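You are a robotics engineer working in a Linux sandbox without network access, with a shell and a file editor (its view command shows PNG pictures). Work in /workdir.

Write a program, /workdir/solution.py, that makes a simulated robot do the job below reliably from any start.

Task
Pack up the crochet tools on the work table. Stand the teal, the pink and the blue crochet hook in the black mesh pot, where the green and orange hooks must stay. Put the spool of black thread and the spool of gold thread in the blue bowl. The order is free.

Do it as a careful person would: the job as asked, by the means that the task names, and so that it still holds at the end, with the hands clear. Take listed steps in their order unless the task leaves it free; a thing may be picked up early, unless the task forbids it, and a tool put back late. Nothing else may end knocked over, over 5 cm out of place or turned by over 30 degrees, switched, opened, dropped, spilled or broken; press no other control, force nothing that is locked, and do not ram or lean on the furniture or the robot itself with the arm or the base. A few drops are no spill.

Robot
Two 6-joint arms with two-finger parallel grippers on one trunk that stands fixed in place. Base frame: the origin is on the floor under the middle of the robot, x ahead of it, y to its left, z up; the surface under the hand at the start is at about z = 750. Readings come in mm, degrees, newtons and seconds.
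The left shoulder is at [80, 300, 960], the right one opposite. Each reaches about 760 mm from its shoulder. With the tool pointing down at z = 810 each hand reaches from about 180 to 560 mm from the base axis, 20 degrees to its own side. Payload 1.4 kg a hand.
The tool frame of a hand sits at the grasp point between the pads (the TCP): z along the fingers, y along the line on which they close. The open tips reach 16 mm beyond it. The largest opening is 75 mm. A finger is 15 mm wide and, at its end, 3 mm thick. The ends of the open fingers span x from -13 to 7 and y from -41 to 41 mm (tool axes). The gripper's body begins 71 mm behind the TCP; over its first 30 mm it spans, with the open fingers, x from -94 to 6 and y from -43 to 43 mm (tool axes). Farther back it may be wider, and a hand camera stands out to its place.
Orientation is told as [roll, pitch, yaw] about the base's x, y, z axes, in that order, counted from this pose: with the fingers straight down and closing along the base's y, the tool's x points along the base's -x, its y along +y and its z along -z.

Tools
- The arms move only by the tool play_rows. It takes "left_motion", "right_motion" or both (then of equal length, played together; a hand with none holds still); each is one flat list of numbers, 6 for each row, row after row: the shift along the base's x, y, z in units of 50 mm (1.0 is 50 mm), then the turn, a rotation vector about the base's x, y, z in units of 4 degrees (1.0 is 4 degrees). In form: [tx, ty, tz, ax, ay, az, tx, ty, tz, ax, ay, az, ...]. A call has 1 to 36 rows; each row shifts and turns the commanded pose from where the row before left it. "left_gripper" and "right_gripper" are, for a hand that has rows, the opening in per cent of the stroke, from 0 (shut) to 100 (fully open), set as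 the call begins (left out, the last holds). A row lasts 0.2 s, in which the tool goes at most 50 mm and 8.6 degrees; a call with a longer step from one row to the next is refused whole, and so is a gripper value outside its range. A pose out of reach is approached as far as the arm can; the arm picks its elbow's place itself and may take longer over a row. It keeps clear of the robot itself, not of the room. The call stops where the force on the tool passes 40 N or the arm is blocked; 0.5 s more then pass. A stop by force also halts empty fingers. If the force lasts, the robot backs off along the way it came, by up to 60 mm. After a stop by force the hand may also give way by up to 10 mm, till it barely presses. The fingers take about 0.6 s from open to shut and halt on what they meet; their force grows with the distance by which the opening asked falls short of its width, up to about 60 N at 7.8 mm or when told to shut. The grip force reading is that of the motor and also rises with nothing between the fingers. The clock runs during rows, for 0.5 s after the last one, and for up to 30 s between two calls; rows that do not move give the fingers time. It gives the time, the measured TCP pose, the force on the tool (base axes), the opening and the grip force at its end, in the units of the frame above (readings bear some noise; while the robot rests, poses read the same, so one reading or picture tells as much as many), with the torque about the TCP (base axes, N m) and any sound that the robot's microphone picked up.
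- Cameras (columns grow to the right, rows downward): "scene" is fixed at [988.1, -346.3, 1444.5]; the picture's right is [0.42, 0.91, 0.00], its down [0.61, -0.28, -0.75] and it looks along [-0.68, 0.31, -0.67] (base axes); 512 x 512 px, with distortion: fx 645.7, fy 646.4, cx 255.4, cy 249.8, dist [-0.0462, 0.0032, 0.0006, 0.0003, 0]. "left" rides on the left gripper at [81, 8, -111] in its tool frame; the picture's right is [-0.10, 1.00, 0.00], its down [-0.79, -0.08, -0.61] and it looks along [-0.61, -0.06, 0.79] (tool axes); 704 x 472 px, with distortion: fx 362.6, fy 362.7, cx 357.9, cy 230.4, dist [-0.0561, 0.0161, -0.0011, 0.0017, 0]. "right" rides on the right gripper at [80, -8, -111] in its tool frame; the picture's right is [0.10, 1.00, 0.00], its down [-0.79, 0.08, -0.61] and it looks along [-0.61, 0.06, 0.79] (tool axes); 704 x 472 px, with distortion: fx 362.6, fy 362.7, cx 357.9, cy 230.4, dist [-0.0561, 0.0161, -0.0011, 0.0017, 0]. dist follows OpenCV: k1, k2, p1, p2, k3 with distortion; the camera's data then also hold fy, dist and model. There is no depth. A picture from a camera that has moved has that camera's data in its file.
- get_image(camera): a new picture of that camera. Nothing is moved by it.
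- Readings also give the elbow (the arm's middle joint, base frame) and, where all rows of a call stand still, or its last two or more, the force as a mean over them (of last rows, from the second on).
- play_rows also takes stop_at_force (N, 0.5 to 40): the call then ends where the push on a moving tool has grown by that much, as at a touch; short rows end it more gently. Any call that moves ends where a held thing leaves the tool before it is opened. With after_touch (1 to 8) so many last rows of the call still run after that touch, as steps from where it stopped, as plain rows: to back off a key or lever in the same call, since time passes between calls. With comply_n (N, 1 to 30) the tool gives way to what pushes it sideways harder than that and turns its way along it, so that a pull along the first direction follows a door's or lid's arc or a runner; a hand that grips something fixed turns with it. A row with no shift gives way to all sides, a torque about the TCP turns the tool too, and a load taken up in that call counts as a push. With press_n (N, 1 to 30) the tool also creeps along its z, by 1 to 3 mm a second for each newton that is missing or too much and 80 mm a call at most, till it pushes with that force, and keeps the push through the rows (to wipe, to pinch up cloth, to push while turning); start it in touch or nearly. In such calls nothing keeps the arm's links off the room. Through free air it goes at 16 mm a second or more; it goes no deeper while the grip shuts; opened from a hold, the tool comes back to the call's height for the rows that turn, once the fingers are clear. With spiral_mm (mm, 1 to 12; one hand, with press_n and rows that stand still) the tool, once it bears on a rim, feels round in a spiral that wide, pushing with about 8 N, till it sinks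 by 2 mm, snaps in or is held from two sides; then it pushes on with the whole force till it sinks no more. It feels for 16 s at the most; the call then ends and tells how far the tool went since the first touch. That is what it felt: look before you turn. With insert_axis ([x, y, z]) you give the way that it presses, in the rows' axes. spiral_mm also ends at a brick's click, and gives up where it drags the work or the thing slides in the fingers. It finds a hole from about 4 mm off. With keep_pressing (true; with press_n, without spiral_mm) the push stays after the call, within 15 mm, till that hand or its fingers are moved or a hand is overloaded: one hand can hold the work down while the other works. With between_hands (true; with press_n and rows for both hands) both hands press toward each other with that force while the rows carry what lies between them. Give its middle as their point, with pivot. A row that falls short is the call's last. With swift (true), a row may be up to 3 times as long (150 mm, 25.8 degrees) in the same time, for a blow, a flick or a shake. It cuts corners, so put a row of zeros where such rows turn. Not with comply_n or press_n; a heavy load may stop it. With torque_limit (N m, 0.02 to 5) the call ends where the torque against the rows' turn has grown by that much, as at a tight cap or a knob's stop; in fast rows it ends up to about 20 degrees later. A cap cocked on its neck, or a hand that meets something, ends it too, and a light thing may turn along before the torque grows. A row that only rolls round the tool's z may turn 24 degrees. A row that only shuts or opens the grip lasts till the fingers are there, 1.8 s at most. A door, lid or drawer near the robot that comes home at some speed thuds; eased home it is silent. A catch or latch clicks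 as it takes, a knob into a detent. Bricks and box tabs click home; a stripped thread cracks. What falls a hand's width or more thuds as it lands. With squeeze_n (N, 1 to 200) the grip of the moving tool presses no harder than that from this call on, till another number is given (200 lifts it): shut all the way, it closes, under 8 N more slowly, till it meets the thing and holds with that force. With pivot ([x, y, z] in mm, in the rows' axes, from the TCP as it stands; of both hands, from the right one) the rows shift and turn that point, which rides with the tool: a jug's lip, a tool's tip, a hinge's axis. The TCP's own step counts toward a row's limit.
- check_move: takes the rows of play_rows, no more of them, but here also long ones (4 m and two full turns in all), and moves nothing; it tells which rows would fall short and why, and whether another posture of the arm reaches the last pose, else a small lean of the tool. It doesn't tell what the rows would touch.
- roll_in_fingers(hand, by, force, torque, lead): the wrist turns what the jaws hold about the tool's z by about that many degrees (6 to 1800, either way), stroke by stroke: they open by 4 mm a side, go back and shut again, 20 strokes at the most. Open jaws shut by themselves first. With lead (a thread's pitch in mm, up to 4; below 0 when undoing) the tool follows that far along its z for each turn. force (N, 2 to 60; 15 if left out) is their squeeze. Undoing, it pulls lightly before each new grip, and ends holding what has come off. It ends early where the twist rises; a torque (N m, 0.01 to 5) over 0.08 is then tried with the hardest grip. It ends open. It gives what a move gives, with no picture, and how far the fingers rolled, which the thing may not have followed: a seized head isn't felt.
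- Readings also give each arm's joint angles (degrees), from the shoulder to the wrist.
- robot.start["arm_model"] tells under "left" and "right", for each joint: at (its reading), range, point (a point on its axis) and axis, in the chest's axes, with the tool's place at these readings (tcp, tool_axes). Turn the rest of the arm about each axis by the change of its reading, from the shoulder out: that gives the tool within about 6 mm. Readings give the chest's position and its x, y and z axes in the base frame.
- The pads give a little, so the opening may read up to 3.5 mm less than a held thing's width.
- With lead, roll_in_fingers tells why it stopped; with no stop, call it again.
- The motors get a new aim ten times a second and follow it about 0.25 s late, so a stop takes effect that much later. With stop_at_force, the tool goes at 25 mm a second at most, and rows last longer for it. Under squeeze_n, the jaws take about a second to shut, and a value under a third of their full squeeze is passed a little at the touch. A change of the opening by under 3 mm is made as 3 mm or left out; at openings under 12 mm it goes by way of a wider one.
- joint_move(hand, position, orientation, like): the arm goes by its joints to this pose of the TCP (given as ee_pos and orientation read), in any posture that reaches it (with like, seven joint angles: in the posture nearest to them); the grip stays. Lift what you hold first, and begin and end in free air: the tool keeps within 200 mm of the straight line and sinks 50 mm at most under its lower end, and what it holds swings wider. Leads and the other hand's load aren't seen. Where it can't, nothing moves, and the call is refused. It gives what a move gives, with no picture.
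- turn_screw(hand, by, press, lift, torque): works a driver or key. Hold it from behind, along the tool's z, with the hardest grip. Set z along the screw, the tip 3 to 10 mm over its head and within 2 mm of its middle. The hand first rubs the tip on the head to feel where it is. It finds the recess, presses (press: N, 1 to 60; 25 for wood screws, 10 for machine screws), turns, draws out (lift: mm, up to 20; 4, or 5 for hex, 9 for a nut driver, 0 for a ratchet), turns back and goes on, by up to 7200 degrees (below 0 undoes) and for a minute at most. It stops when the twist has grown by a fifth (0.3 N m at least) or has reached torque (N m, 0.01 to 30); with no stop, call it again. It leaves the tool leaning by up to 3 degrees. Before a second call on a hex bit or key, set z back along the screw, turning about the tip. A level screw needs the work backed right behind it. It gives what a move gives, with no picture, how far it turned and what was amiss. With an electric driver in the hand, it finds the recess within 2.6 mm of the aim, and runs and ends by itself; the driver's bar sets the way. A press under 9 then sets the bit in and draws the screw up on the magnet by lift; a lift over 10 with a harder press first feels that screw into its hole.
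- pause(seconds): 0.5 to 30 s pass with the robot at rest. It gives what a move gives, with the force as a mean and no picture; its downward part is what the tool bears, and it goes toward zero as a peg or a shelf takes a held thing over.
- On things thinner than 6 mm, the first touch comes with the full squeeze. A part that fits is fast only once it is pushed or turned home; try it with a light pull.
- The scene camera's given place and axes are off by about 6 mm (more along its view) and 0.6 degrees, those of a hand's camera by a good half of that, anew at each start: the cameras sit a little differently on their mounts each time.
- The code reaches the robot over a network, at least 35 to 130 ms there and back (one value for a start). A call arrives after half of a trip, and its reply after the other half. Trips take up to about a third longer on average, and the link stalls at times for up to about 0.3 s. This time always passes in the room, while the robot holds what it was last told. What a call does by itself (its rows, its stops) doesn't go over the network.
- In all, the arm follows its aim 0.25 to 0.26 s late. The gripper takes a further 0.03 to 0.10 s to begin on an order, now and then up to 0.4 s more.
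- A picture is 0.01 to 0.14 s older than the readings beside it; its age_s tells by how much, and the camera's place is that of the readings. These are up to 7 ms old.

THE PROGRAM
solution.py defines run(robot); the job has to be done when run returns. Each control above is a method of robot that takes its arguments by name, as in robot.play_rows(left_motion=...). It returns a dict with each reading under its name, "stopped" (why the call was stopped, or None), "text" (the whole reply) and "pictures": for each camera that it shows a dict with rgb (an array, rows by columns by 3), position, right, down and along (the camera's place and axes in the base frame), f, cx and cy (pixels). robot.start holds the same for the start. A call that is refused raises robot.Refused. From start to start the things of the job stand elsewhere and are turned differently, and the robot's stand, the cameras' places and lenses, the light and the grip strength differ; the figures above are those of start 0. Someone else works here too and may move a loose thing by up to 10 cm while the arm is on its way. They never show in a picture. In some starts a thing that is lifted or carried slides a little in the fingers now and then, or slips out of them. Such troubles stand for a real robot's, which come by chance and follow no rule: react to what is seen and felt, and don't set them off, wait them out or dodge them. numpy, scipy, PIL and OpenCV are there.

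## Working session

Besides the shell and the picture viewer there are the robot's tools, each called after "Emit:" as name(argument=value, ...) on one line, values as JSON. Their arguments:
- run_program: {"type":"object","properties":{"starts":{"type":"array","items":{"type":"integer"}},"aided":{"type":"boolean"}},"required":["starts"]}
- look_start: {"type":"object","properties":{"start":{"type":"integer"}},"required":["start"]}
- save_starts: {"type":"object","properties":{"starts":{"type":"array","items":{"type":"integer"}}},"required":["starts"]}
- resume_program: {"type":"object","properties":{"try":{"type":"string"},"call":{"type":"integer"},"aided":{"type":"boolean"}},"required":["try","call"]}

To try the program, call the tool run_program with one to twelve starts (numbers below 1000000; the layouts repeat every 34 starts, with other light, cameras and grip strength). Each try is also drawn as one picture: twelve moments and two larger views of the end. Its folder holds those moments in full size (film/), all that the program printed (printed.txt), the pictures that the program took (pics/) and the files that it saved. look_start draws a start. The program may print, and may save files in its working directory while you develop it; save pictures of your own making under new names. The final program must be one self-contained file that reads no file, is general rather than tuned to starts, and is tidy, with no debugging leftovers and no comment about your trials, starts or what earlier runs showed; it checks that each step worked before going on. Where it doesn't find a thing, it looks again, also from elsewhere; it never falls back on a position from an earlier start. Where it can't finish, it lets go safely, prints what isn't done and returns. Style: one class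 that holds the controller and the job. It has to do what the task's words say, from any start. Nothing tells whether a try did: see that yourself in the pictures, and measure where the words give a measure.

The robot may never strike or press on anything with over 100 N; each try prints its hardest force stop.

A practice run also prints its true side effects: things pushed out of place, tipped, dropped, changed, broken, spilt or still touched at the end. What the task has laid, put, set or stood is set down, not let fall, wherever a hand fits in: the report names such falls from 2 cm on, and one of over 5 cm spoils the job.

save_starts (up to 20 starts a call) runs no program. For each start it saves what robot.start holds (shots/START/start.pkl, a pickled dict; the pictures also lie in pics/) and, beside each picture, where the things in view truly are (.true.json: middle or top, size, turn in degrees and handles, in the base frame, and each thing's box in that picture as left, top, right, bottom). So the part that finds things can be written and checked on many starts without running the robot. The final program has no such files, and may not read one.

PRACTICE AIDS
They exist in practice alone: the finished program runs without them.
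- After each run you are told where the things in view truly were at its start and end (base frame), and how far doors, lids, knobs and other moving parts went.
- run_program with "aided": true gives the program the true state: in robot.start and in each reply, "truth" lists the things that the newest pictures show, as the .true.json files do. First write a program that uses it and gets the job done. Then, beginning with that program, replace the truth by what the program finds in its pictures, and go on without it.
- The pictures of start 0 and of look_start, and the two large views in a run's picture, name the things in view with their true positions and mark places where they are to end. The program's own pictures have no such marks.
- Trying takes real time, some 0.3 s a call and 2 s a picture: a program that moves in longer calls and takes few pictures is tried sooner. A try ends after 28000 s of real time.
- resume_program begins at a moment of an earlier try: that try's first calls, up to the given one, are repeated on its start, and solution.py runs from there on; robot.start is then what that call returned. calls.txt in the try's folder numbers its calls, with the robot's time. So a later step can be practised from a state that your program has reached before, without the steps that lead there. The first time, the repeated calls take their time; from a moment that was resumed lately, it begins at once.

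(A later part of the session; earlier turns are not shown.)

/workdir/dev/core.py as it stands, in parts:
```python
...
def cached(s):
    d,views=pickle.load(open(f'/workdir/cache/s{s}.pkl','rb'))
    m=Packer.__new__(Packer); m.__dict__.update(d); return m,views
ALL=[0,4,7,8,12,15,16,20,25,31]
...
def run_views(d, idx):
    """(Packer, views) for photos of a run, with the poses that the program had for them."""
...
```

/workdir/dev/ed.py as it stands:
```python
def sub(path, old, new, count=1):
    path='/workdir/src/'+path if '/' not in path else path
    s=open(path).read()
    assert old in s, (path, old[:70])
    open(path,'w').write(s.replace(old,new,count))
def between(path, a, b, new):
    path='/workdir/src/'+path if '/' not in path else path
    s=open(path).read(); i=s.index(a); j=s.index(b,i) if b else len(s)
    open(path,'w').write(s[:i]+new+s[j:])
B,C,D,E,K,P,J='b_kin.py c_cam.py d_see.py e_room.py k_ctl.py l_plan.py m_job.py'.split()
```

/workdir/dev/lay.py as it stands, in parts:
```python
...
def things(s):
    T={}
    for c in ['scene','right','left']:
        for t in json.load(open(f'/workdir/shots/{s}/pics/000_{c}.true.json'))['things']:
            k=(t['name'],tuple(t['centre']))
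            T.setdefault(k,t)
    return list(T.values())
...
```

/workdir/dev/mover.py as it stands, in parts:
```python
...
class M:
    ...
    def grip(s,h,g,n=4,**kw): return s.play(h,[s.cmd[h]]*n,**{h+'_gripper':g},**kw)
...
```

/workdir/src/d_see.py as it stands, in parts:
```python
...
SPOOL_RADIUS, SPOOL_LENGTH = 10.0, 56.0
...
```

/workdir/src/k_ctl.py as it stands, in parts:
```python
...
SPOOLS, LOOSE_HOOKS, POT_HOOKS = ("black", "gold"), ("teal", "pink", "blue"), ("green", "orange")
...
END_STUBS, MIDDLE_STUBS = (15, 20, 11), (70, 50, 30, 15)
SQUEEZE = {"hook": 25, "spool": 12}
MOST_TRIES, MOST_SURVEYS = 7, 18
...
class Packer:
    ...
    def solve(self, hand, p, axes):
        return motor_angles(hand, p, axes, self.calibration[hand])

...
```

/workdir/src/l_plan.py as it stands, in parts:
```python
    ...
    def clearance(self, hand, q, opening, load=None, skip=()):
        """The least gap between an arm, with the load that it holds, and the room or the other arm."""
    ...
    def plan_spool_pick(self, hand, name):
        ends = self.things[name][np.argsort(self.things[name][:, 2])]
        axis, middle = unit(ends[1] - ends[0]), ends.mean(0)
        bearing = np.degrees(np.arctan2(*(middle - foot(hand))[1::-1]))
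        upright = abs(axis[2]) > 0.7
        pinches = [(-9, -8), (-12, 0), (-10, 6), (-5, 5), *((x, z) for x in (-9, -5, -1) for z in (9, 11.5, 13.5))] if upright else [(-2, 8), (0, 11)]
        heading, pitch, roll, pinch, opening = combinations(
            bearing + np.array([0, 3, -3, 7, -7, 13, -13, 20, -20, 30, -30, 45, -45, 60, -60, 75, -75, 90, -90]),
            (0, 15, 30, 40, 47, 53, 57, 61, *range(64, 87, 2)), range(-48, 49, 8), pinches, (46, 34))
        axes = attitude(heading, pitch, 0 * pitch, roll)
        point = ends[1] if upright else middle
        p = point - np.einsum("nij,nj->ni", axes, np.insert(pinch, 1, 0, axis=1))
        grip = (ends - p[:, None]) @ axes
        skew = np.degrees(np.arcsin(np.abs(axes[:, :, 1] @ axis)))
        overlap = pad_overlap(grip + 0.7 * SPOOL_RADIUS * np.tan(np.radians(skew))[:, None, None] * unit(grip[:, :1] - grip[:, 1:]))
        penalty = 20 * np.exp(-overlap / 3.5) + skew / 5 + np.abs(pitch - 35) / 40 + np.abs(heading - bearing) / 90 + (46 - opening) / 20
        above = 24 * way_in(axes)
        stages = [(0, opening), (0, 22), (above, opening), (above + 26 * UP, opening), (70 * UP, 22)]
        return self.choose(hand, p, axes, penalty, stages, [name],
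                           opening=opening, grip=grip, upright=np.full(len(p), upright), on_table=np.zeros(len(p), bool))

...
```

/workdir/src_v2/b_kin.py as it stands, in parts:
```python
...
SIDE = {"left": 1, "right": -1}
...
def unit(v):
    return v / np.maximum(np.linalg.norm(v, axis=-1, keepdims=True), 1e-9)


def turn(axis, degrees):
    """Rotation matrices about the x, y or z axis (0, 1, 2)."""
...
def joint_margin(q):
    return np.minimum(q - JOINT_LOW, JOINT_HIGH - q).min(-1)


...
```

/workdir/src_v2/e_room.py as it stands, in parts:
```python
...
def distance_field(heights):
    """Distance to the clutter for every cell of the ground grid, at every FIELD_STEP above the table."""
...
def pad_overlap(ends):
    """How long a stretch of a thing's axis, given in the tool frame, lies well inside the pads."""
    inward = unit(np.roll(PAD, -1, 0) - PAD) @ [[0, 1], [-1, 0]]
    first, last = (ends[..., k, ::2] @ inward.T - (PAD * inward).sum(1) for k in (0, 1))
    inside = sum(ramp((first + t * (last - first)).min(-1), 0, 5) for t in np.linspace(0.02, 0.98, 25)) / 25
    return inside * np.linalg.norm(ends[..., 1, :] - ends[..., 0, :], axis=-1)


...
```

```bash
cd /workdir; cat src/m_job.py
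```

```text
    # ------------------------------------------------------------ what stands where

    def is_home(self, name, ends):
        """Whether a thing with these ends is in the bowl, or stands in the pot."""
        if not is_hook(name):
            return from_axis(ends.mean(0), self.bowl) < BOWL_RADIUS - 12 and ends[:, 2].mean() < BOWL_RIM + 5
        low, high = ends[np.argsort(ends[:, 2])]
        if high[2] < POT_RIM or low[2] > TABLE + 35:
            return False
        return from_axis(np.array([low, meet_plane(low, high - low, self.pot)]), self.pot).max() < POT_RADIUS + 6

    def is_packed(self, name):
        return name in self.things and self.is_home(name, self.things[name])

    def over_table(self, points):
        within = (np.abs(points - GROUND.mean((0, 1)))[..., :2] < [320, 495]).all(-1)
        return within & (points[..., 2] > TABLE - 2) & (points[..., 2] < TABLE + 160)

    def around_pot(self, points):
        return (from_axis(points, self.pot) < POT_RADIUS + 25) & self.over_table(points)

    def hook_on_table(self, views, name):
        hook = find_hook(views, name, self.over_table, (UP * (TABLE + HOOK_RADIUS[name]), UP))
        return hook if hook and hook.share > 0.2 and hook.score > 0.45 * hook.share else None

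    def vacant(self, points, name):
        """Which points are not taken up by the other spool."""
        others = [segment_distance(points, *self.things[other]) for other in SPOOLS if other != name and other in self.things]
        return np.min([np.full(len(points), np.inf), *others], 0) > 1.4 * SPOOL_RADIUS

    def hook_in_pot(self, views, name):
        """A hook in or on the pot; the mesh dims one that stands in it."""
        hooks = [find_hook(views, name, self.around_pot), find_leaning_hook(views, name, self.pot)]
        standing = best_of([hook for hook in hooks if hook and self.is_home(name, hook.ends)], 0.13)
        return best_of(hooks, 0.25 + (standing.score if standing else 0.15)) or standing

    def spool_in_bowl(self, views, name):
        def inside(points):
            return (from_axis(points, self.bowl) < 34) & self.vacant(points, name)

        steep = [view for view in views if unit(view.place - self.bowl)[2] > 0.6]
        return steep and best_of([find_spool(steep, name, BOWL_FLOOR, inside, SPOOL_TILTS)], 0.15)

    def spool_on_table(self, views, name):
        def inside(points):
            near = np.minimum(*(from_axis(points, foot(hand)) for hand in SIDE)) < 830
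            return near & (from_axis(points, self.bowl) > BOWL_RADIUS - 10) & self.vacant(points, name)

        standing = best_of([find_spool(views, name, TABLE, inside)], 0.27)
        return standing or self.first_views and best_of([find_spool(views, name, TABLE, inside, SPOOL_TILTS, self.first_views)], 0.17)

    def identify(self, views, name):
        """The best match for a thing anywhere."""
        if not is_hook(name):
            return best_of([self.spool_in_bowl(views, name), self.spool_on_table(views, name)], 0)
        found = self.hook_in_pot(views, name)
        if name in LOOSE_HOOKS:
            found = best_of([found, best_of([self.hook_on_table(views, name)], 0.3)], 0)
            if not best_of([found], 0.55):
                found = best_of([found, best_of([find_hook(views, name, self.over_table)], 0.35)], 0)
        return found

    def take_stock(self, views):
        """Find the vessels and all things in a survey, and map the clutter; what is packed stays so unless it shows elsewhere."""
        bowl, pot = find_vessel(views, "bowl"), find_vessel(views, "pot")
        if min(bowl.score, pot.score) < 0.25:
            raise Setback("the bowl or the pot is not in sight")
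        packed = {name: ends + (pot.centre - self.pot if is_hook(name) else bowl.centre - self.bowl)
                  for name, ends in self.things.items() if self.is_packed(name)}
        self.bowl, self.pot, self.things = bowl.centre, pot.centre, packed
        for name in SPOOLS[::-1] + LOOSE_HOOKS + POT_HOOKS:
            if not self.load or name != self.load.name:
                match = self.identify(views, name)
                if name not in packed or match and match.score > (0.3 if self.is_home(name, match.ends) else 0.5):
                    self.note(name, match)
        self.first_views = self.first_views or views
        shapes = [np.vstack([self.bowl + ring(r, 24) - UP * drop for r, drop in ((58, 0), (54, 25), (36, 46))]),
                  np.vstack([self.pot + ring(43, 24) - UP * drop for drop in (0, 98)])]
        for name, ends in self.things.items():
            radius = HOOK_RADIUS.get(name, SPOOL_RADIUS) + 3
            shapes.append((ends[:, None] + ring(radius, 12) @ frame(ends[1] - ends[0], [0.01, 0, 1])[:, [1, 2, 0]].T).reshape(-1, 3))
        self.heights, self.table = measure_ground(views, shapes)
        self.heights[(from_axis(GROUND, self.bowl) < BOWL_RADIUS - 5) | (from_axis(GROUND, self.pot) < POT_RADIUS)] = 0
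        for name, ends in self.things.items():
            self.heights[(thing_distance(GROUND, name, ends) < 6) & (self.heights < 8)] = 0
        self.field = distance_field(self.heights)

    def look_from(self, hand, points, penalty, coming=()):
        plan = cheapest([self.plan_view(hand, points, penalty, coming)], f"the {hand} camera finds no viewpoint")
        self.travel(hand, self.solve(hand, plan.p, plan.axes), rest=2)
        self.set_opening(hand, STROKE)
        return self.photograph(hand)

    def check_vessel(self, views, name):
        """See that a vessel stands where it is thought to, and align each view that shows it well with it."""
        centre = self.pot if name == "pot" else self.bowl
        fits = [fit_rim([view], name, centre, frame(centre - view.place, [0.01, 0, 1])[:, 1:]) for view in views]
        if all(fit.score < 0.35 + 0.025 * min(np.linalg.norm(fit.centre - centre), 8) for fit in fits):
            raise Setback(f"the {name} is not where it was")
        for view, fit in zip(views, fits):
            if fit.score > 0.35:
                view.place = view.place + centre - fit.centre

    def inspect_bowl(self, hand):
        """Find the spools in the bowl anew."""
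        self.visit(OTHER[hand], PARK)
        view = self.look_from(hand, self.bowl + ring(BOWL_RADIUS, 8), lambda sight: 8 * np.abs(sight[:, 2] + 0.85))
        views = [view, self.photograph("scene")]
        self.check_vessel(views, "bowl")
        names = [name for name in SPOOLS[::-1] if self.is_packed(name) or name not in self.things]
        self.things = {name: ends for name, ends in self.things.items() if name not in names}
        for name in names:
            self.note(name, self.spool_in_bowl(views, name))

    def inspect_pot(self, new=None):
        """Find the hooks in the pot anew; a new one has to show clearly."""
        points = self.pot + np.vstack([ring(POT_RADIUS, 6), ring(60, 6) + 32 * UP, -90 * UP])
        views = [self.look_from("right", points, lambda sight: 10 * (1 + sight[:, 2]))]
        first = unit(self.pot - views[0].place)
        views.append(self.look_from("left", points, lambda sight: 6 * np.abs(sight @ first - 0.6) + 15 * np.maximum(sight[:, 2] + 0.55, 0)))
        views.append(self.photograph("scene"))
        self.check_vessel(views, "pot")
        for name in HOOK_RADIUS:
            if name == new or name not in self.things or self.is_packed(name):
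                self.note(name, best_of([self.hook_in_pot(views, name)], 0.35 if name == new else 0))

    def note(self, name, match):
        self.things.pop(name, None)
        if match:
            self.things[name] = match.ends

    # ------------------------------------------------------------ picking up and letting go

    def hover(self, name, plan):
        hand = plan.hand
        self.travel(hand, self.solve(hand, plan.p + 24 * way_in(plan.axes) + UP * (46 if is_hook(name) else 26), plan.axes))
        self.settle(hand, 3.0, 2)

    def sight_spool(self, view, name):
        """A resting spool's place, corrected by a close view as far as that shows it clearly; None if it is gone."""
        ends = self.things[name]
        view.hidden = view.hidden | behind_clutter(view, self.heights, np.linalg.norm(ends.mean(0) - view.place) - 15)
        if not seen_at(view, project(view, ends[ends[:, 2].argmax()] + ring(SPOOL_RADIUS, 8) - 8 * UP)).all():
            return Record(ends=ends)
        match = best_of([aim_at_spool(view, name, ends)], 0.13)
        return match and Record(ends=ends + ramp(match.score, 0.25, 0.5) * (match.ends - ends) * [1, 1, 0])

    def look_again(self, view, name):
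        """Correct a thing's place from one close view; if that misses it again where a new survey found it, the survey holds."""
        expected = self.things[name]
        if not is_hook(name):
            match = self.sight_spool(view, name)
        elif expected[:, 2].max() > TABLE + 8:
            match = best_of([fit_hook([view], name, expected)], 0.15)
        else:
            match = self.hook_on_table([view], name)
        if match:
            self.things[name] = match.ends
        elif np.linalg.norm(self.missed.get(name, 0) - expected.mean(0)) > 6:
            self.missed[name] = expected.mean(0)
            raise Setback(f"the {name} {kind(name)} is not seen where it was")
        for other in LOOSE_HOOKS:
            if other != name and other in self.things and self.things[other][:, 2].max() < TABLE + 8:
                hook = self.hook_on_table([view], other)
                if hook and hook.share > 0.4:
                    self.things[other] = hook.ends

    def approach(self, name, plan, replan):
        """Hover over a thing and look at it; the plan as corrected by that, or None if it has to be made anew."""
        hand, expected = plan.hand, self.things[name]
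        self.set_opening(hand, STROKE if is_hook(name) else 60)
        self.hover(name, plan)
        self.look_again(self.photograph(hand), name)
        if np.linalg.norm(self.things[name].mean(0) - expected.mean(0)) > 15:
            return None
        better = replan()
        if better and (np.linalg.norm(better.p - plan.p) > 15 or np.linalg.norm(to_rotvec(better.axes @ plan.axes.T)) > 10):
            self.hover(name, better)
        return better

    def lower(self, plan, way=UP):
        """Come down on a pose; on the table, till the fingertips rest on the cloth."""
        hand, p, axes = plan.hand, plan.p, plan.axes
        self.descend(hand, p, axes, way, (24, 12) if plan.on_table else (24, 12, 0))
        if plan.on_table:
            self.settle(hand, 2.5, 2)
            for depth in (2, 5, 8, 11):
                before = self.pose(hand)[0][2]
                self.glide(hand, p - depth * UP, axes, 6.0)
                height = self.pose(hand)[0][2]
                if height > before - 1.2 and height < p[2] + 1:
                    break

    def check_grip(self):
        if self.width(self.load.hand) < self.load.least:
            raise Setback(f"the {self.load.name} {kind(self.load.name)} is not between the fingers")

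    def grasp(self, name, plan, relay=False):
        """Take a thing and lift it; with relay, it is only to be laid down where it can be taken better."""
        hand = plan.hand
        self.set_opening(hand, plan.opening)
        self.lower(plan, way_in(plan.axes))
        if not is_hook(name):
            self.centre_on_spool(name, plan)
        self.load = Record(hand=hand, name=name, ends=plan.grip, plan=plan, relay=relay, tries=0, least=0.7 if is_hook(name) else 10)
        del self.things[name]
        self.set_opening(hand, 0, 7, squeeze_n=SQUEEZE[kind(name)])
        self.check_grip()
        self.lead[hand] = np.zeros(6)
        self.glide(hand, plan.p + 70 * UP, plan.axes)
        self.check_grip()

    def release(self, opening, retreat):
        hand, name = self.load.hand, self.load.name
        self.things[name] = carry(*self.pose(hand), self.load.ends)
        self.load = None
        p, axes = self.goal_pose(hand)
        self.way_out[hand] = p + retreat, axes
        self.set_opening(hand, opening, 5)
        self.glide(hand, *self.way_out[hand], 8.0)

    def put_down(self, plan):
        """Set the load down on the table."""
        self.travel(plan.hand, self.solve(plan.hand, plan.p + 70 * UP, plan.axes))
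        self.check_grip()
        self.lower(plan)
        self.release(plan.opening, 75 * UP)

    # ------------------------------------------------------------ spools

    def centre_on_spool(self, name, plan):
        """With the open fingers round a spool, take out what is left of the error, and book the rest in the grip."""
        match = self.sight_spool(self.photograph(plan.hand), name)
        p = plan.p + ((match.ends - self.things[name]).mean(0) if match else 0)
        if np.linalg.norm(p - plan.p) > 1.5:
            self.rebase(plan.hand)
            self.glide(plan.hand, p, plan.axes, 6.0)
        self.settle(plan.hand, 2.0)
        plan.grip = plan.grip + (p - self.pose(plan.hand)[0]) @ plan.axes * [1, 0, 1]

    def take_spool(self, name):
        """Take a spool with the hand that suits it best; False if neither can."""
        plans = [plan for hand in SIDE if (plan := self.plan_spool_pick(hand, name))]
        for plan in plans:
            drop = self.plan_spool_drop(plan.hand, name, plan.grip, plan.upright)
            plan.cost += drop.cost / 2 if drop else 30
        plan = min(plans, key=lambda plan: plan.cost, default=None)
        if plan and (better := self.approach(name, plan, lambda: self.plan_spool_pick(plan.hand, name))):
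            self.grasp(name, better)
        return bool(plan)

    def leave_spool(self, drop):
        """Let go of a spool; if its flange has caught on a finger, stand it on the floor and draw the hand off it."""
        hand, name, grip, way = drop.hand, self.load.name, self.load.ends, way_in(drop.axes)
        back = unit(np.cross(UP, drop.axes[:, 1]))
        self.release(36, 38 * way)
        for stroke in (18, 24, 28):
            if aim_at_spool(self.photograph(hand), name, carry(*self.pose(hand), grip)).score < 0.35:
                break
            self.descend(hand, drop.p, drop.axes, way, (12, -4))
            self.glide(hand, drop.p - 4 * way + stroke * back, drop.axes, 4.0)
            self.glide(hand, drop.p + 38 * way + stroke / 2 * back, drop.axes, 8.0)
        self.glide(hand, drop.p + 70 * way, drop.axes)

    def place_spool(self):
        hand, name = self.load.hand, self.load.name
        drop = cheapest([self.plan_spool_drop(hand, name, self.load.ends, self.load.plan.upright)], f"no way into the bowl for the {name} spool")
        self.travel(hand, self.solve(hand, drop.p + 70 * UP, drop.axes))
        self.check_grip()
        self.check_vessel([self.photograph(hand), self.photograph("scene")], "bowl")
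        self.lower(drop)
        self.check_grip()
        self.leave_spool(drop)
        self.inspect_bowl(hand)
        if not self.is_packed(name):
            raise Setback(f"the {name} spool is not seen in the bowl")

    # ------------------------------------------------------------ hooks

    def take_hook(self, name):
        """Take a hook by its end with the right hand, or else so as to lay it where that can be done; False if neither."""
        styles = self.insertion_styles(name)
        if not styles:
            return False
        plan, relay = self.plan_hook_pick("right", name, styles, END_STUBS), False
        if not plan or plan.cost > min(styles.values()) + 7:
            other = self.plan_relay(name, self.free_spots(name, styles))
            if other and (not plan or other.cost + 3 < plan.cost):
                plan, relay = other, True
        if plan and (better := self.approach(name, plan, lambda: self.plan_hook_pick(
                plan.hand, name, {tuple(plan.style[:2]): 0}, MIDDLE_STUBS if relay else END_STUBS, askew=relay))):
            self.grasp(name, better, relay)
        return bool(plan)

    def measure_grip(self, view):
        """Find how the hook sits between the fingers; gives how far its tip is from where it was thought to be."""
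        name, (p, axes) = self.load.name, self.pose("right")
        views = [view, self.photograph("scene")]
        self.check_vessel(views, "pot")
        hook = find_hook(views, name, lambda points: np.linalg.norm(points - p, axis=-1) < 160, (p, axes[:, 1]), 2.5)
        if not hook or hook.share < 0.3 or hook.score < 0.25 * hook.share:
            raise Setback(f"the {name} hook is not seen in the hand")
        grip = (hook.ends - p) @ axes
        before, self.load.ends = self.load.ends, grip[np.argsort(np.linalg.norm(grip, axis=1))]
        return self.load.ends[1] - before[1]

    def stand_hook(self):
        """Hold the hook over the pot, measure with the left camera how it sits in the fingers, and lower it."""
        name = self.load.name
        for _ in range(4):
            plan = self.plan_insertion(name, self.load.ends)
            if not plan:
                self.load.relay = True
                return
            self.travel("right", self.solve("right", plan.p + 135 * plan.up, plan.axes))
            self.settle("right", 2.0)
            self.check_grip()
            p, axes = self.pose("right")
            ends, normal = carry(p, axes, self.load.ends), axes[:, 1]
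            points = np.vstack([np.linspace(ends[0] * 0.7 + ends[1] * 0.3, ends[1] - 15 * plan.up, 6), self.pot + ring(POT_RADIUS, 4)])
            coming = [self.solve("right", plan.p + offset, plan.axes) for offset in (65 * plan.up, 0, plan.retreat)]
            error = self.measure_grip(self.look_from(
                "left", points, lambda sight: 8 * (1 - np.abs(sight @ normal)) ** 2 + 10 * np.maximum(sight[:, 2] + 0.45, 0), coming))
            if np.linalg.norm(error) > 8:
                continue
            p = plan.p - axes @ error
            self.descend("right", p, plan.axes, plan.up, (120, 108))
            self.settle("right", 2.0, 2)
            self.descend("right", p, plan.axes, plan.up, (75,))
            error = self.measure_grip(self.photograph("left"))
            if np.linalg.norm(np.cross(axes @ error, plan.up)) < 8:
                break
            self.glide("right", p + 145 * plan.up, plan.axes)
        else:
            raise Setback(f"the {name} hook keeps moving in the fingers")
        self.descend("right", p, plan.axes, plan.up, (40, 14, 0))
        self.check_grip()
        self.release(24, plan.retreat)
        self.inspect_pot(name)
        if not self.is_packed(name):
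            raise Setback(f"the {name} hook is not seen standing in the pot")

    # ------------------------------------------------------------ the job

    def deliver(self):
        """Bring the load to where it belongs; for a new grip or after several failures, back to the table."""
        load = self.load
        load.tries += 1
        self.check_grip()
        if load.tries <= 3 and not load.relay:
            (self.stand_hook if is_hook(load.name) else self.place_spool)()
        elif is_hook(load.name):
            spots = self.free_spots(load.name, self.insertion_styles(load.name))
            self.put_down(self.plan_lay(load.hand, load.name, load.ends, load.plan.down, spots) or load.plan)
        else:
            self.put_down(load.plan)

    def pending(self):
        return [name for name in self.tries if not self.is_packed(name) and self.tries[name] < MOST_TRIES]

    def pack(self):
        """Pack all that is in sight and within reach, then check the bowl and the pot."""
        postponed = set()
        if not self.load and any(name not in self.things for name in HOOK_RADIUS):
            self.inspect_pot()
        while True:
            while self.load:
                self.deliver()
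                self.visit("left", PARK)
            self.park()
            names = [name for name in self.pending() if name in self.things and name not in postponed]
            if not names:
                break
            name = min(names, key=lambda name: self.tries[name] // 2)
            self.tries[name] += 1
            if not (self.take_hook if is_hook(name) else self.take_spool)(name):
                postponed.add(name)
        if not postponed:
            self.inspect_bowl("right")
            self.inspect_pot()
        for name in self.pending():
            self.tries[name] += 2
        if self.pending():
            raise Setback("not yet in its place: " + ", ".join(f"the {name} {kind(name)}" for name in self.pending()))

    def recover(self):
        """Bring both hands clear by the way they came, keeping hold of what is still held."""
        if self.load:
            hand = self.load.hand
            self.play(hand, [self.command[hand]] * 5)
            if self.width(hand) < self.load.least:
                opening, self.load = self.load.plan.opening, None
                self.set_opening(hand, opening)
        for hand in SIDE:
            if self.way_out[hand]:
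                self.lead[hand] = np.zeros(6)
                self.glide(hand, *self.way_out[hand])
            self.visit(hand, PARK)
            self.resynchronise(hand)

    def work(self):
        """Survey and pack till all is done; after a setback, start over from what a new survey shows."""
        for attempt in range(MOST_SURVEYS):
            try:
                if attempt:
                    self.recover()
                views = self.survey(SURVEY_SHIFTS[attempt % len(SURVEY_SHIFTS)])
                if not self.own_view:
                    self.calibrate(views)
                self.take_stock(views)
                self.pack()
                break
            except (Setback, ValueError) as setback:
                print(f"Looking again, because {setback}.")
        self.finish()

    def finish(self):
        try:
            if self.load:
                self.recover()
            if self.load:
                self.put_down(self.load.plan)
            self.park()
        except Setback as setback:
            print(f"The hands could not be brought clear: {setback}.")
        left = [f"the {name} {kind(name)}" for name in SPOOLS + LOOSE_HOOKS + POT_HOOKS if not self.is_packed(name)]
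        print(f"Not done, or not seen in its place: {', '.join(left)}." if left else "All is packed.")
```

```bash
cd /workdir; cat dev/core.py dev/picks.py; cat dev/brief.sh; grep -n "plan_spool_pick\|take_spool\|grasp gold\|!!!" runs/031_start20/log.txt | cut -c1-260 | head -30
```

```text
import glob,pickle,os,sys,cv2
def src(*names):
    return "\n".join(open(f'/workdir/src/{n}').read() for n in names)
exec(compile(src(*sorted(f for f in os.listdir('/workdir/src') if f.endswith('.py'))),'core_src','exec'))
np.set_printoptions(suppress=True, precision=1, linewidth=200)
def load_rec(d):
    start,calls=pickle.load(open(d+'/rec.pkl','rb'))
    files=sorted((f for f in glob.glob(d+'/pics/*.png') if not os.path.basename(f).startswith('000_')),key=lambda f:int(os.path.basename(f).split('_')[0]))
    k=0
    for i,(n,kw,r) in enumerate(calls):
        for c,p in r.get('pictures',{}).items():
            assert files[k].endswith(c+'.png'),(files[k],c)
            p['rgb']=cv2.imread(files[k])[...,::-1].copy(); p['file']=files[k]; k+=1
    return start,calls
class Refused(Exception): pass
class Replay:
    """Hands out the recorded replies in order."""
    def __init__(s,d):
        s.start,s.calls=load_rec(d); s.i=0; s.Refused=Refused
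    def __getattr__(s,name):
        def g(**kw):
            n,k,r=s.calls[s.i]; s.i+=1
            assert n==name,(n,name,s.i)
            return r
        return g
import json
def truth(s):
    from lay import things
    T=things(s%34); out={}
    hooks=[t for t in T if t['name']=='crochet hook']
    for t in hooks:
        w,h=t['size'][1:]
        n=('teal' if w==6 else 'pink' if w==7 else 'blue') if t['tilt']<20 else ('green' if w==6 else 'orange')
        out[n]=t
    sp=[t for t in T if t['name']=='thread spool']
    out['black'],out['gold']=sp if len(sp)==2 else (None,sp[0])
    for t in T:
        if t['name']=='hook pot': out['pot']=t
        if t['name']=='sorting bowl': out['bowl']=t
    return out
def rod_truth(t):
    y,e=np.radians([t['yaw'],t['tilt']]); d=np.array([np.cos(y)*np.cos(e),np.sin(y)*np.cos(e),np.sin(e)])
    return np.array(t['centre'])+np.outer([-1,1],d)*t['size'][0]/2
def cached(s):
    d,views=pickle.load(open(f'/workdir/cache/s{s}.pkl','rb'))
    m=Packer.__new__(Packer); m.__dict__.update(d); return m,views
ALL=[0,4,7,8,12,15,16,20,25,31]

def nshots(d): return 13 if int(os.path.basename(d)[:3])<=11 else 15
def run_views(d, idx):
    """(Packer, views) for photos of a run, with the poses that the program had for them."""
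    d='/workdir/runs/'+d; start,calls=pickle.load(open(d+'/rec.pkl','rb')); P,cal,seat,H,tab=pickle.load(open(d+'/poses.pkl','rb'))[:5]
    F=sorted((f for f in glob.glob(d+'/pics/*.png') if not os.path.basename(f).startswith('000_')),key=lambda f:int(os.path.basename(f).split('_')[0]))
    pics=[(c,p) for n,kw,r in calls for c,p in r.get('pictures',{}).items()]
    class R: pass
    R.start=start; m=Packer(R); cal={h:np.append(c,np.zeros(22-len(c))) for h,c in cal.items()}; m.calibration,m.seat,m.heights,m.table=cal,seat,H,tab; views=[]
    scene=next((p[1:3] for p in P[nshots(d):] if p[0]=='scene'),None)
    for i in idx:
        c,p=pics[i]; v=make_view(c,dict(p,rgb=cv2.imread(F[i])[...,::-1].copy())); v.arms=P[i][3]; v.index=i
        if c in SIDE: v.q=v.arms[c][0]; v.place,v.axes=camera_pose(c,v.q,seat[c],cal[c])
        elif scene: v.place,v.axes=scene
        m.prepare(v,4); views.append(v)
    j=max(idx[-1],nshots(d)); m.things,m.bowl,m.pot=P[min(j,len(P)-1)][4:7]
    return m,views
def draw(v,pts,col=(255,255,0),im=None):
    im=v.rgb.copy() if im is None else im
    for u in project(v,np.reshape(pts,(-1,3))): cv2.circle(im,(int(round(u[0])),int(round(u[1]))),1,col,-1)
    return im
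# all final close views before a spool is pinched: (run, photo, name, expected ends, plan line)
from core import *
import re
def picks(pattern='0[23][2-9 1]*'):
    out=[]
    for d in sorted(os.listdir('/workdir/runs')):
        f=f'/workdir/runs/{d}/log.txt'
        if int(d[:3])<19 or not os.path.exists(f) or not os.path.exists(f'/workdir/runs/{d}/poses.pkl'): continue
        L=open(f).read().split('\n')
        for k,l in enumerate(L):
            mm=re.search(r'\] grasp (black|gold) <(\w+) p(\[.*?\]) hd(-?\d+) pit(\d+) yt(-?\d+)',l)
            if not mm: continue
            blk='\n'.join(L[k:k+16]); ph=re.search(r'photo #(\d+)',blk)
            if not ph: continue
            w=re.search(r'set_opening \w+ 0 7 -> at(\[.*?\]).* w([\d.]+)',blk)
            out.append(Record(run=d,name=mm.group(1),hand=mm.group(2),p=np.array(eval(mm.group(3))),pitch=int(mm.group(5)),yt=int(mm.group(6)),photo=int(ph.group(1)),width=float(w.group(2)) if w else None,at=np.array(eval(w.group(1))) if w else None))
    return out
if __name__=='__main__':
    P=picks(); data=[]
    for r in P:
        m,(v,)=run_views(r.run,[r.photo])
        if r.name not in m.things: continue
        v.maps={}; r.ends=m.things[r.name]; r.view=v; r.pose=true_pose(r.hand,v.q,m.calibration[r.hand]); r.heights=m.heights
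        data.append(r)
    pickle.dump(data,open('/workdir/cache/picks.pkl','wb')); print(len(data))
# key events of the runs given
for d in "$@"; do echo "== $d"; grep -E '!!!|^\[[0-9]+\] (take_spool|take_hook|put_down|survey)|Traceback|Error|^real' $d/log.txt | cut -c1-170 | sed -E 's/^\[([0-9]+)\] take_(spool|hook) /\1:/; s/^\[([0-9]+)\] put_down.*/\1:LAY/; s/^\[([0-9]+)\] survey.*/\1:SURVEY/' | tr '\n' ' '; echo; done
15:[35] take_spool black
16: plan_spool_pick left black -> <left p[717.2,175.2,795.9] hd-14 pit57 yt0 c1.3 opening=46.00>
17: plan_spool_pick right black -> None
28:  plan_spool_pick left black -> <left p[717.9,177.4,795.9] hd-11 pit57 yt0 c1.2 opening=46.00>
39:take_spool black -> True
67:[61] take_spool gold
68: plan_spool_pick left gold -> <left p[738.2,127.9,804.7] hd-11 pit68 yt0 c3.1 opening=46.00>
69: plan_spool_pick right gold -> None
80:  plan_spool_pick left gold -> <left p[738.,128.5,804.7] hd-11 pit68 yt0 c3.0 opening=46.00>
82: [66] grasp gold <left p[738.,128.5,804.7] hd-11 pit68 yt0 c3.0 opening=46.00>
90:!!! [73] play: the left arm's move was cut short (stopped in row 1 (left hand): the held thing left the tool; the commanded pose is now the measured one)
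109:[111] take_spool gold
110: plan_spool_pick left gold -> None
111: plan_spool_pick right gold -> None
112:take_spool gold -> False
435:[325] take_spool gold
436: plan_spool_pick left gold -> None
437: plan_spool_pick right gold -> None
438:take_spool gold -> False
```

```bash
cd /workdir/dev; python t32.py | awk '{print}' | tail -70
```

```text
019_start12 black right 76 s 0.22 depth 1.3 side -3.4 z 2.0 w 3.6
019_start31 black left 72 s 0.45 depth -4.2 side -0.9 z -4.2 w 17.9
019_start7 black right 72 s 0.40 depth -2.1 side -1.8 z 3.4 w 19.0
019_start8 black right 66 s 0.51 depth 1.2 side 0.2 z -2.8 w 18.4
022_start13 black left 61 s 0.73 depth -1.8 side 0.1 z -1.9 w 19.1
022_start13 gold right 30 s 0.49 depth 1.4 side -0.6 z -1.2 w 18.2
022_start19 black left 64 s 0.45 depth -5.4 side -2.4 z 5.6 w 18.8
022_start19 gold left 61 s 0.52 depth 3.3 side 2.6 z 0.3 w None
022_start19 gold left 61 s 0.51 depth -2.6 side 3.3 z -0.6 w None
022_start19 gold left 57 s 0.64 depth -4.5 side 0.3 z -0.3 w 19.2
022_start2 black left 57 s 0.74 depth -1.3 side 1.3 z 0.1 w 18.5
022_start2 gold left 40 s 0.63 depth -8.7 side -0.1 z 5.8 w 19.2
022_start22 black left 61 s 0.66 depth -3.7 side 0.8 z -0.6 w 19.0
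022_start22 gold left 53 s 0.69 depth -7.0 side -1.9 z -0.3 w 18.8
022_start23 black left 64 s 0.75 depth -2.1 side 1.3 z -1.8 w 19.1
022_start23 gold left 40 s 0.76 depth -4.1 side -0.0 z 0.1 w 18.3
023_start10 black left 40 s 0.75 depth -3.3 side 2.4 z 0.3 w 19.2
023_start10 gold left 47 s 0.70 depth -2.3 side 0.0 z 0.4 w 19.2
023_start11 black left 40 s 0.65 depth 0.5 side -0.1 z -1.3 w 18.9
023_start11 gold left 30 s 0.66 depth -3.4 side -0.3 z -0.2 w 18.2
023_start14 black left 57 s 0.66 depth -0.3 side 2.6 z -2.1 w 19.1
023_start14 gold left 30 s 0.71 depth -5.8 side 0.2 z 0.8 w 18.1
023_start17 black right 64 s 0.44 depth -2.5 side -6.3 z 3.2 w 19.2
023_start17 gold right 64 s 0.69 depth -0.2 side -0.5 z -0.6 w 19.1
023_start18 black left 61 s 0.53 depth -0.9 side 1.0 z -1.4 w 19.2
023_start18 gold left 40 s 0.64 depth -4.5 side -0.2 z 0.4 w 18.2
023_start5 black left 70 s 0.70 depth 0.9 side 1.5 z -2.1 w 19.1
023_start5 gold right 68 s 0.61 depth 2.3 side -0.7 z -2.3 w 19.1
024_start21 black left 61 s 0.51 depth 2.7 side 3.2 z -0.8 w 19.4
024_start21 gold left 40 s 0.72 depth -4.1 side -0.2 z -0.5 w 18.2
024_start24 black left 47 s 0.73 depth 0.6 side 1.4 z -0.5 w 19.0
024_start24 gold left 40 s 0.69 depth -4.7 side -0.4 z 0.3 w 18.2
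024_start26 black left 61 s 0.68 depth -0.3 side 1.3 z -2.4 w 18.7
024_start26 gold left 40 s 0.69 depth -3.9 side -0.5 z -0.5 w 18.4
024_start27 black left 47 s 0.73 depth -2.9 side 0.3 z -0.2 w 19.0
024_start27 gold left 66 s 0.68 depth -4.3 side 0.8 z -1.2 w 19.0
024_start28 black left 47 s 0.75 depth -1.2 side 0.4 z -0.9 w 18.9
024_start28 gold left 30 s 0.63 depth -4.3 side -0.2 z 1.5 w 18.2
024_start29 black right 64 s 0.40 depth -7.0 side 1.7 z 2.6 w 19.1
024_start29 gold right 53 s 0.60 depth 7.7 side 0.8 z -1.0 w 18.6
025_start1 black left 61 s 0.50 depth -3.8 side 1.2 z -3.2 w 19.0
025_start1 gold left 53 s 0.71 depth -4.2 side -0.3 z -1.8 w 19.2
025_start30 black left 66 s 0.74 depth 0.4 side 2.8 z -1.5 w 19.2
025_start30 gold left 40 s 0.74 depth -2.9 side 1.0 z -0.3 w 19.0
025_start32 black left 61 s 0.73 depth -3.7 side 0.5 z -0.4 w 19.0
025_start32 gold left 30 s 0.66 depth -5.4 side 0.6 z 1.4 w 18.4
025_start33 black left 53 s 0.70 depth 2.6 side 1.7 z -2.8 w 18.9
025_start33 gold left 40 s 0.76 depth -3.0 side 0.2 z -1.8 w 18.5
025_start4 black left 64 s 0.44 depth -0.8 side 0.7 z 3.6 w 19.1
025_start4 gold left 30 s 0.71 depth -4.2 side 1.2 z -0.2 w 18.4
025_start9 black left 40 s 0.75 depth -0.8 side 0.3 z -1.5 w 18.2
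025_start9 gold left 47 s 0.70 depth -3.8 side 0.9 z -0.7 w 18.6
031_start15 black right 61 s 0.41 depth -3.0 side -0.0 z -1.0 w 19.5
031_start15 gold left 57 s 0.64 depth -5.3 side 0.1 z -1.7 w 19.1
031_start16 black left 40 s 0.68 depth -0.0 side 1.0 z -0.9 w 18.9
031_start16 gold left 30 s 0.63 depth -3.7 side -0.2 z 1.3 w 18.5
031_start20 black left 57 s 0.69 depth 5.1 side -0.6 z -1.7 w 19.3
031_start20 gold left 68 s 0.72 depth 4.6 side 1.3 z -2.9 w None
031_start25 black right 66 s 0.57 depth -2.2 side 1.0 z -0.9 w 19.2
031_start25 gold left 53 s 0.67 depth -3.3 side 0.5 z -0.3 w 19.2
031_start7 black right 72 s 0.39 depth -2.5 side 1.1 z 3.0 w 19.8
031_start7 gold right 66 s 0.71 depth -1.8 side 2.1 z -0.6 w 19.2
031_start8 black right 66 s 0.49 depth 0.5 side 0.3 z -4.6 w 19.2
031_start8 gold left 47 s 0.72 depth -2.6 side -1.1 z -0.7 w 19.2
[49.3 -2.1  0.5 -0.6] [12.   3.1  1.   1.4]
```

```bash
cd /workdir/dev; cat > t33.py <<'E'
from core import *
import time
for s in ALL:
    m,views=cached(s)
    m.drift=getattr(m,'drift',{h:np.zeros(6) for h in SIDE})
    for name in SPOOLS:
        if name not in m.things: print(s,name,'missing'); continue
        for hand in SIDE:
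            p=m.plan_spool_pick(hand,name)
            if p:
                q=m.solve(hand,p.p,p.axes); top=p.grip[1]; z=p.axes[:,2]
                fw=unit(z*[1,1,0])@p.axes
                print(s,name,hand,m.things[name].mean(0),'pit %.0f'%np.degrees(np.arccos(-z[2])),'top',top[::2],'c %.1f'%p.cost,'ov %.1f %.1f'%(pad_overlap(p.grip),pad_overlap(p.grip+5*fw)),'q3 %.0f margin %.0f'%(q[2],joint_margin(q)),'room %.1f'%m.clearance(hand,q,p.opening,skip=[name]))
E
python t33.py
```

```text
Traceback (most recent call last):
  File "/workdir/dev/t33.py", line 7, in <module>
    if name not in m.things: print(s,name,'missing'); continue
                   ^^^^^^^^
AttributeError: 'Packer' object has no attribute 'things'
```

```bash
cd /workdir/dev; cat > t33.py <<'E'
from core import *
RUNS='031_start20 031_start7 031_start8 031_start25 031_start15 024_start27 025_start30 019_start31 019_start12 023_start5 023_start17 025_start4 022_start19 024_start29'.split()
for d in RUNS:
    m,views=run_views(d,[15]); m.field=distance_field(m.heights)
    for name in SPOOLS:
        if name not in m.things: print(d,name,'missing'); continue
        P=[p for hand in SIDE if (p:=m.plan_spool_pick(hand,name))]
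        if not P: print(d,name,m.things[name].mean(0),'no plan'); continue
        p=min(P,key=lambda p:p.cost); hand=p.hand
        q=m.solve(hand,p.p,p.axes); top=p.grip[1]; z=p.axes[:,2]
        fw=unit(z*[1,1,0])@p.axes
        print(d,name,hand,m.things[name].mean(0),'pit %.0f'%np.degrees(np.arccos(-z[2])),'top',top[::2],'c %.1f'%p.cost,'ov %.1f %.1f'%(pad_overlap(p.grip),pad_overlap(p.grip+5*fw)),'q3 %.0f margin %.0f'%(q[2],joint_margin(q)),'room %.1f'%m.clearance(hand,q,p.opening,skip=[name]))
E
python t33.py
```

```text
031_start20 black left [723.6 173.6 778. ] pit 57 top [-12.  -0.] c 1.3 ov 19.8 15.1 q3 51 margin 21 room 18.6
031_start20 gold left [748.2 125.9 778. ] pit 68 top [-5.  9.] c 5.1 ov 9.9 1.2 q3 41 margin 11 room 12.1
031_start7 black right [764.  -35.3 778. ] pit 72 top [-9.  9.] c 16.7 ov 13.3 0.0 q3 34 margin 4 room 4.7
031_start7 gold left [683.3  19.8 778. ] pit 61 top [-10.   6.] c 1.2 ov 15.3 2.3 q3 66 margin 36 room 20.1
031_start8 black right [757.5 -24.8 778. ] pit 66 top [-9.  9.] c 5.7 ov 10.2 0.0 q3 41 margin 11 room 7.9
031_start8 gold left [636.9 114.1 778. ] pit 47 top [-12.  -0.] c 0.4 ov 19.7 9.5 q3 71 margin 41 room 34.8
031_start25 black right [742.7 -30.3 778. ] pit 66 top [-10.   6.] c 9.6 ov 15.8 3.5 q3 40 margin 10 room 2.5
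031_start25 gold left [687.4 126.9 778. ] pit 53 top [-12.   0.] c 0.6 ov 20.6 12.6 q3 65 margin 35 room 30.0
031_start15 black right [718.5 -73.2 778. ] pit 61 top [-10.   6.] c 2.7 ov 15.3 2.3 q3 60 margin 30 room 9.9
031_start15 gold left [697.3  53.1 778. ] pit 57 top [-12.   0.] c 1.1 ov 19.8 15.1 q3 56 margin 26 room 17.5
024_start27 black left [626.   13.4 778. ] pit 47 top [-12.  -0.] c 0.5 ov 19.7 9.5 q3 66 margin 36 room 25.7
024_start27 gold left [749.2  93.6 778. ] pit 66 top [-10.   6.] c 1.9 ov 15.8 3.5 q3 51 margin 21 room 14.0
025_start30 black left [738.3  84.1 778. ] pit 66 top [-5.  9.] c 2.7 ov 9.9 1.1 q3 59 margin 29 room 14.5
025_start30 gold left [643.2  71.  778. ] pit 47 top [-12.  -0.] c 0.4 ov 19.7 9.5 q3 72 margin 42 room 33.2
019_start31 black left [773.4  29.6 778. ] pit 72 top [-9.  9.] c 11.6 ov 13.0 0.1 q3 33 margin 3 room 9.3
019_start31 gold left [772.1 131.9 778. ] pit 66 top [-10.   6.] c 2.1 ov 15.8 3.5 q3 48 margin 18 room 13.9
019_start12 black right [786.5 -29.8 778. ] pit 76 top [-9.  9.] c 17.8 ov 16.9 0.1 q3 37 margin 7 room 5.4
019_start12 gold left [738.   88.6 778. ] pit 66 top [-10.   6.] c 2.2 ov 15.8 3.5 q3 53 margin 23 room 13.1
023_start5 black left [769.2  84.  778. ] pit 70 top [-5.  9.] c 7.6 ov 10.1 1.3 q3 37 margin 7 room 8.9
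023_start5 gold right [744.2  25.  778. ] pit 68 top [-5.  9.] c 5.5 ov 9.9 1.2 q3 39 margin 9 room 9.0
023_start17 black right [716.8 -12.9 778. ] pit 64 top [-5.  5.] c 2.8 ov 10.7 8.8 q3 49 margin 19 room 18.2
023_start17 gold left [686.1  50.7 778. ] pit 53 top [-12.  -0.] c 1.3 ov 20.6 12.6 q3 61 margin 31 room 15.6
025_start4 black left [717.1   5.8 778. ] pit 64 top [-10.   6.] c 1.6 ov 15.7 2.9 q3 54 margin 24 room 17.0
025_start4 gold left [538.4  98.1 778. ] pit 30 top [-9. -8.] c 0.2 ov 24.8 22.0 q3 89 margin 59 room 34.1
022_start19 black left [717.6  32.8 778. ] pit 64 top [-10.   6.] c 1.8 ov 15.7 2.9 q3 52 margin 22 room 14.6
022_start19 gold left [718.5 102.9 778. ] pit 57 top [-5.  5.] c 2.1 ov 11.3 7.3 q3 52 margin 22 room 16.5
024_start29 black right [722.1 -35.  778. ] pit 64 top [-10.   6.] c 2.6 ov 15.7 2.9 q3 48 margin 18 room 12.1
024_start29 gold left [541.1 154.9 778. ] pit 30 top [-9. -8.] c 0.2 ov 24.8 22.0 q3 93 margin 63 room 25.3
```

```bash
cd /workdir/dev; cp -r ../src ../src_v3; python - <<'E'
from ed import *
sub(P,"pinches = [(-9, -8), (-12, 0), (-10, 6), (-5, 5), *((x, z) for x in (-9, -5, -1) for z in (9, 11.5, 13.5))] if upright else [(-2, 8), (0, 11)]",
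"pinches = UPRIGHT_PINCHES if upright else LYING_PINCHES")
sub(P,"""        overlap = pad_overlap(grip + 0.7 * SPOOL_RADIUS * np.tan(np.radians(skew))[:, None, None] * unit(grip[:, :1] - grip[:, 1:]))
        penalty = 20 * np.exp(-overlap / 3.5) + skew / 5 + np.abs(pitch - 35) / 40 + np.abs(heading - bearing) / 90 + (46 - opening) / 20
""","""        pinched = grip + 0.7 * SPOOL_RADIUS * np.tan(np.radians(skew))[:, None, None] * unit(grip[:, :1] - grip[:, 1:])
        farther = pinched + 5 * np.einsum("ni,nij->nj", turn(2, heading)[:, :, 0], axes)[:, None]
        penalty = (20 * np.exp(-pad_overlap(pinched) / 3.5) + 5 * np.exp(-pad_overlap(farther) / 4) + skew / 5
                   + np.abs(pitch - 35) / 40 + np.abs(heading - bearing) / 90 + (46 - opening) / 20)
""")
sub(E,"""SQUEEZE = {""","""
# Where between the pads (x and z of the tool) a standing spool's top or a lying spool's middle may be pinched.
UPRIGHT_PINCHES = [(-9, -8), (-12, 0), (-12, 3), (-7, 2), (-10, 6), (-5, 5), *((x, z) for x in (-9, -5, -1) for z in (9, 11.5, 13.5))]
LYING_PINCHES = [(-2, 8), (0, 11)]

SQUEEZE = {""") if 'SQUEEZE = {' in open('/workdir/src/e_room.py').read() else sub(K,"""SQUEEZE = {""","""
# Where between the pads (x and z of the tool) a standing spool's top or a lying spool's middle may be pinched.
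UPRIGHT_PINCHES = [(-9, -8), (-12, 0), (-12, 3), (-7, 2), (-10, 6), (-5, 5), *((x, z) for x in (-9, -5, -1) for z in (9, 11.5, 13.5))]
LYING_PINCHES = [(-2, 8), (0, 11)]

SQUEEZE = {""")
E
time python t33.py
```

```text
031_start20 black left [723.6 173.6 778. ] pit 57 top [-12.  -0.] c 1.4 ov 19.8 15.1 q3 51 margin 21 room 18.6
031_start20 gold left [748.2 125.9 778. ] pit 68 top [-7.  2.] c 6.2 ov 12.4 14.4 q3 42 margin 12 room 6.9
031_start7 black right [764.  -35.3 778. ] pit 74 top [-10.   6.] c 29.3 ov 19.7 6.1 q3 35 margin 5 room -1.5
031_start7 gold left [683.3  19.8 778. ] pit 57 top [-12.  -0.] c 1.4 ov 19.8 15.1 q3 56 margin 26 room 17.3
031_start8 black right [757.5 -24.8 778. ] pit 64 top [-12.   3.] c 9.2 ov 18.4 9.1 q3 37 margin 7 room 6.3
031_start8 gold left [636.9 114.1 778. ] pit 47 top [-9. -8.] c 0.5 ov 18.4 23.1 q3 68 margin 38 room 28.4
031_start25 black right [742.7 -30.3 778. ] pit 68 top [-7.  2.] c 11.2 ov 12.4 14.4 q3 38 margin 8 room 5.6
031_start25 gold left [687.4 126.9 778. ] pit 53 top [-9. -8.] c 0.8 ov 16.8 20.6 q3 61 margin 31 room 27.4
031_start15 black right [718.5 -73.2 778. ] pit 57 top [-12.  -0.] c 2.9 ov 19.8 15.1 q3 52 margin 22 room 9.6
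031_start15 gold left [697.3  53.1 778. ] pit 57 top [-12.   0.] c 1.2 ov 19.8 15.1 q3 56 margin 26 room 17.5
024_start27 black left [626.   13.4 778. ] pit 47 top [-9. -8.] c 0.6 ov 18.4 23.1 q3 62 margin 32 room 23.9
024_start27 gold left [749.2  93.6 778. ] pit 66 top [-7.  2.] c 2.4 ov 12.6 14.7 q3 47 margin 17 room 15.5
025_start30 black left [738.3  84.1 778. ] pit 66 top [-7.  2.] c 2.7 ov 12.6 14.7 q3 55 margin 25 room 11.9
025_start30 gold left [643.2  71.  778. ] pit 47 top [-9. -8.] c 0.5 ov 18.4 23.1 q3 69 margin 39 room 30.2
019_start31 black left [773.4  29.6 778. ] pit 76 top [-5.  5.] c 16.8 ov 11.5 11.9 q3 34 margin 4 room 5.7
019_start31 gold left [772.1 131.9 778. ] pit 66 top [-7.  2.] c 2.5 ov 12.6 14.7 q3 44 margin 14 room 16.6
019_start12 black right [786.5 -29.8 778. ] pit 76 top [-10.   6.] c 20.7 ov 22.3 7.1 q3 34 margin 4 room 4.7
019_start12 gold left [738.   88.6 778. ] pit 64 top [-12.   0.] c 2.6 ov 18.3 19.0 q3 55 margin 25 room 12.3
023_start5 black left [769.2  84.  778. ] pit 70 top [-5.  9.] c 11.4 ov 10.1 1.3 q3 37 margin 7 room 8.9
023_start5 gold right [744.2  25.  778. ] pit 68 top [-5.  5.] c 7.5 ov 10.3 9.9 q3 35 margin 5 room 8.5
023_start17 black right [716.8 -12.9 778. ] pit 66 top [-7.  2.] c 2.8 ov 12.6 14.7 q3 48 margin 18 room 18.0
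023_start17 gold left [686.1  50.7 778. ] pit 57 top [-12.  -0.] c 1.5 ov 19.8 15.1 q3 60 margin 30 room 17.4
025_start4 black left [717.1   5.8 778. ] pit 64 top [-7.  2.] c 1.8 ov 12.9 14.9 q3 51 margin 21 room 19.2
025_start4 gold left [538.4  98.1 778. ] pit 30 top [-9. -8.] c 0.2 ov 24.8 22.0 q3 89 margin 59 room 34.1
022_start19 black left [717.6  32.8 778. ] pit 64 top [-12.  -0.] c 2.4 ov 18.3 19.0 q3 48 margin 18 room 16.0
022_start19 gold left [718.5 102.9 778. ] pit 61 top [-7.  2.] c 2.1 ov 13.2 14.5 q3 56 margin 26 room 14.7
024_start29 black right [722.1 -35.  778. ] pit 66 top [-7.  2.] c 2.7 ov 12.6 14.7 q3 50 margin 20 room 12.7
024_start29 gold left [541.1 154.9 778. ] pit 40 top [-9. -8.] c 0.2 ov 21.0 23.9 q3 106 margin 69 room 27.4
real	2m22.796s
user	2m33.021s
sys	0m5.088s
```

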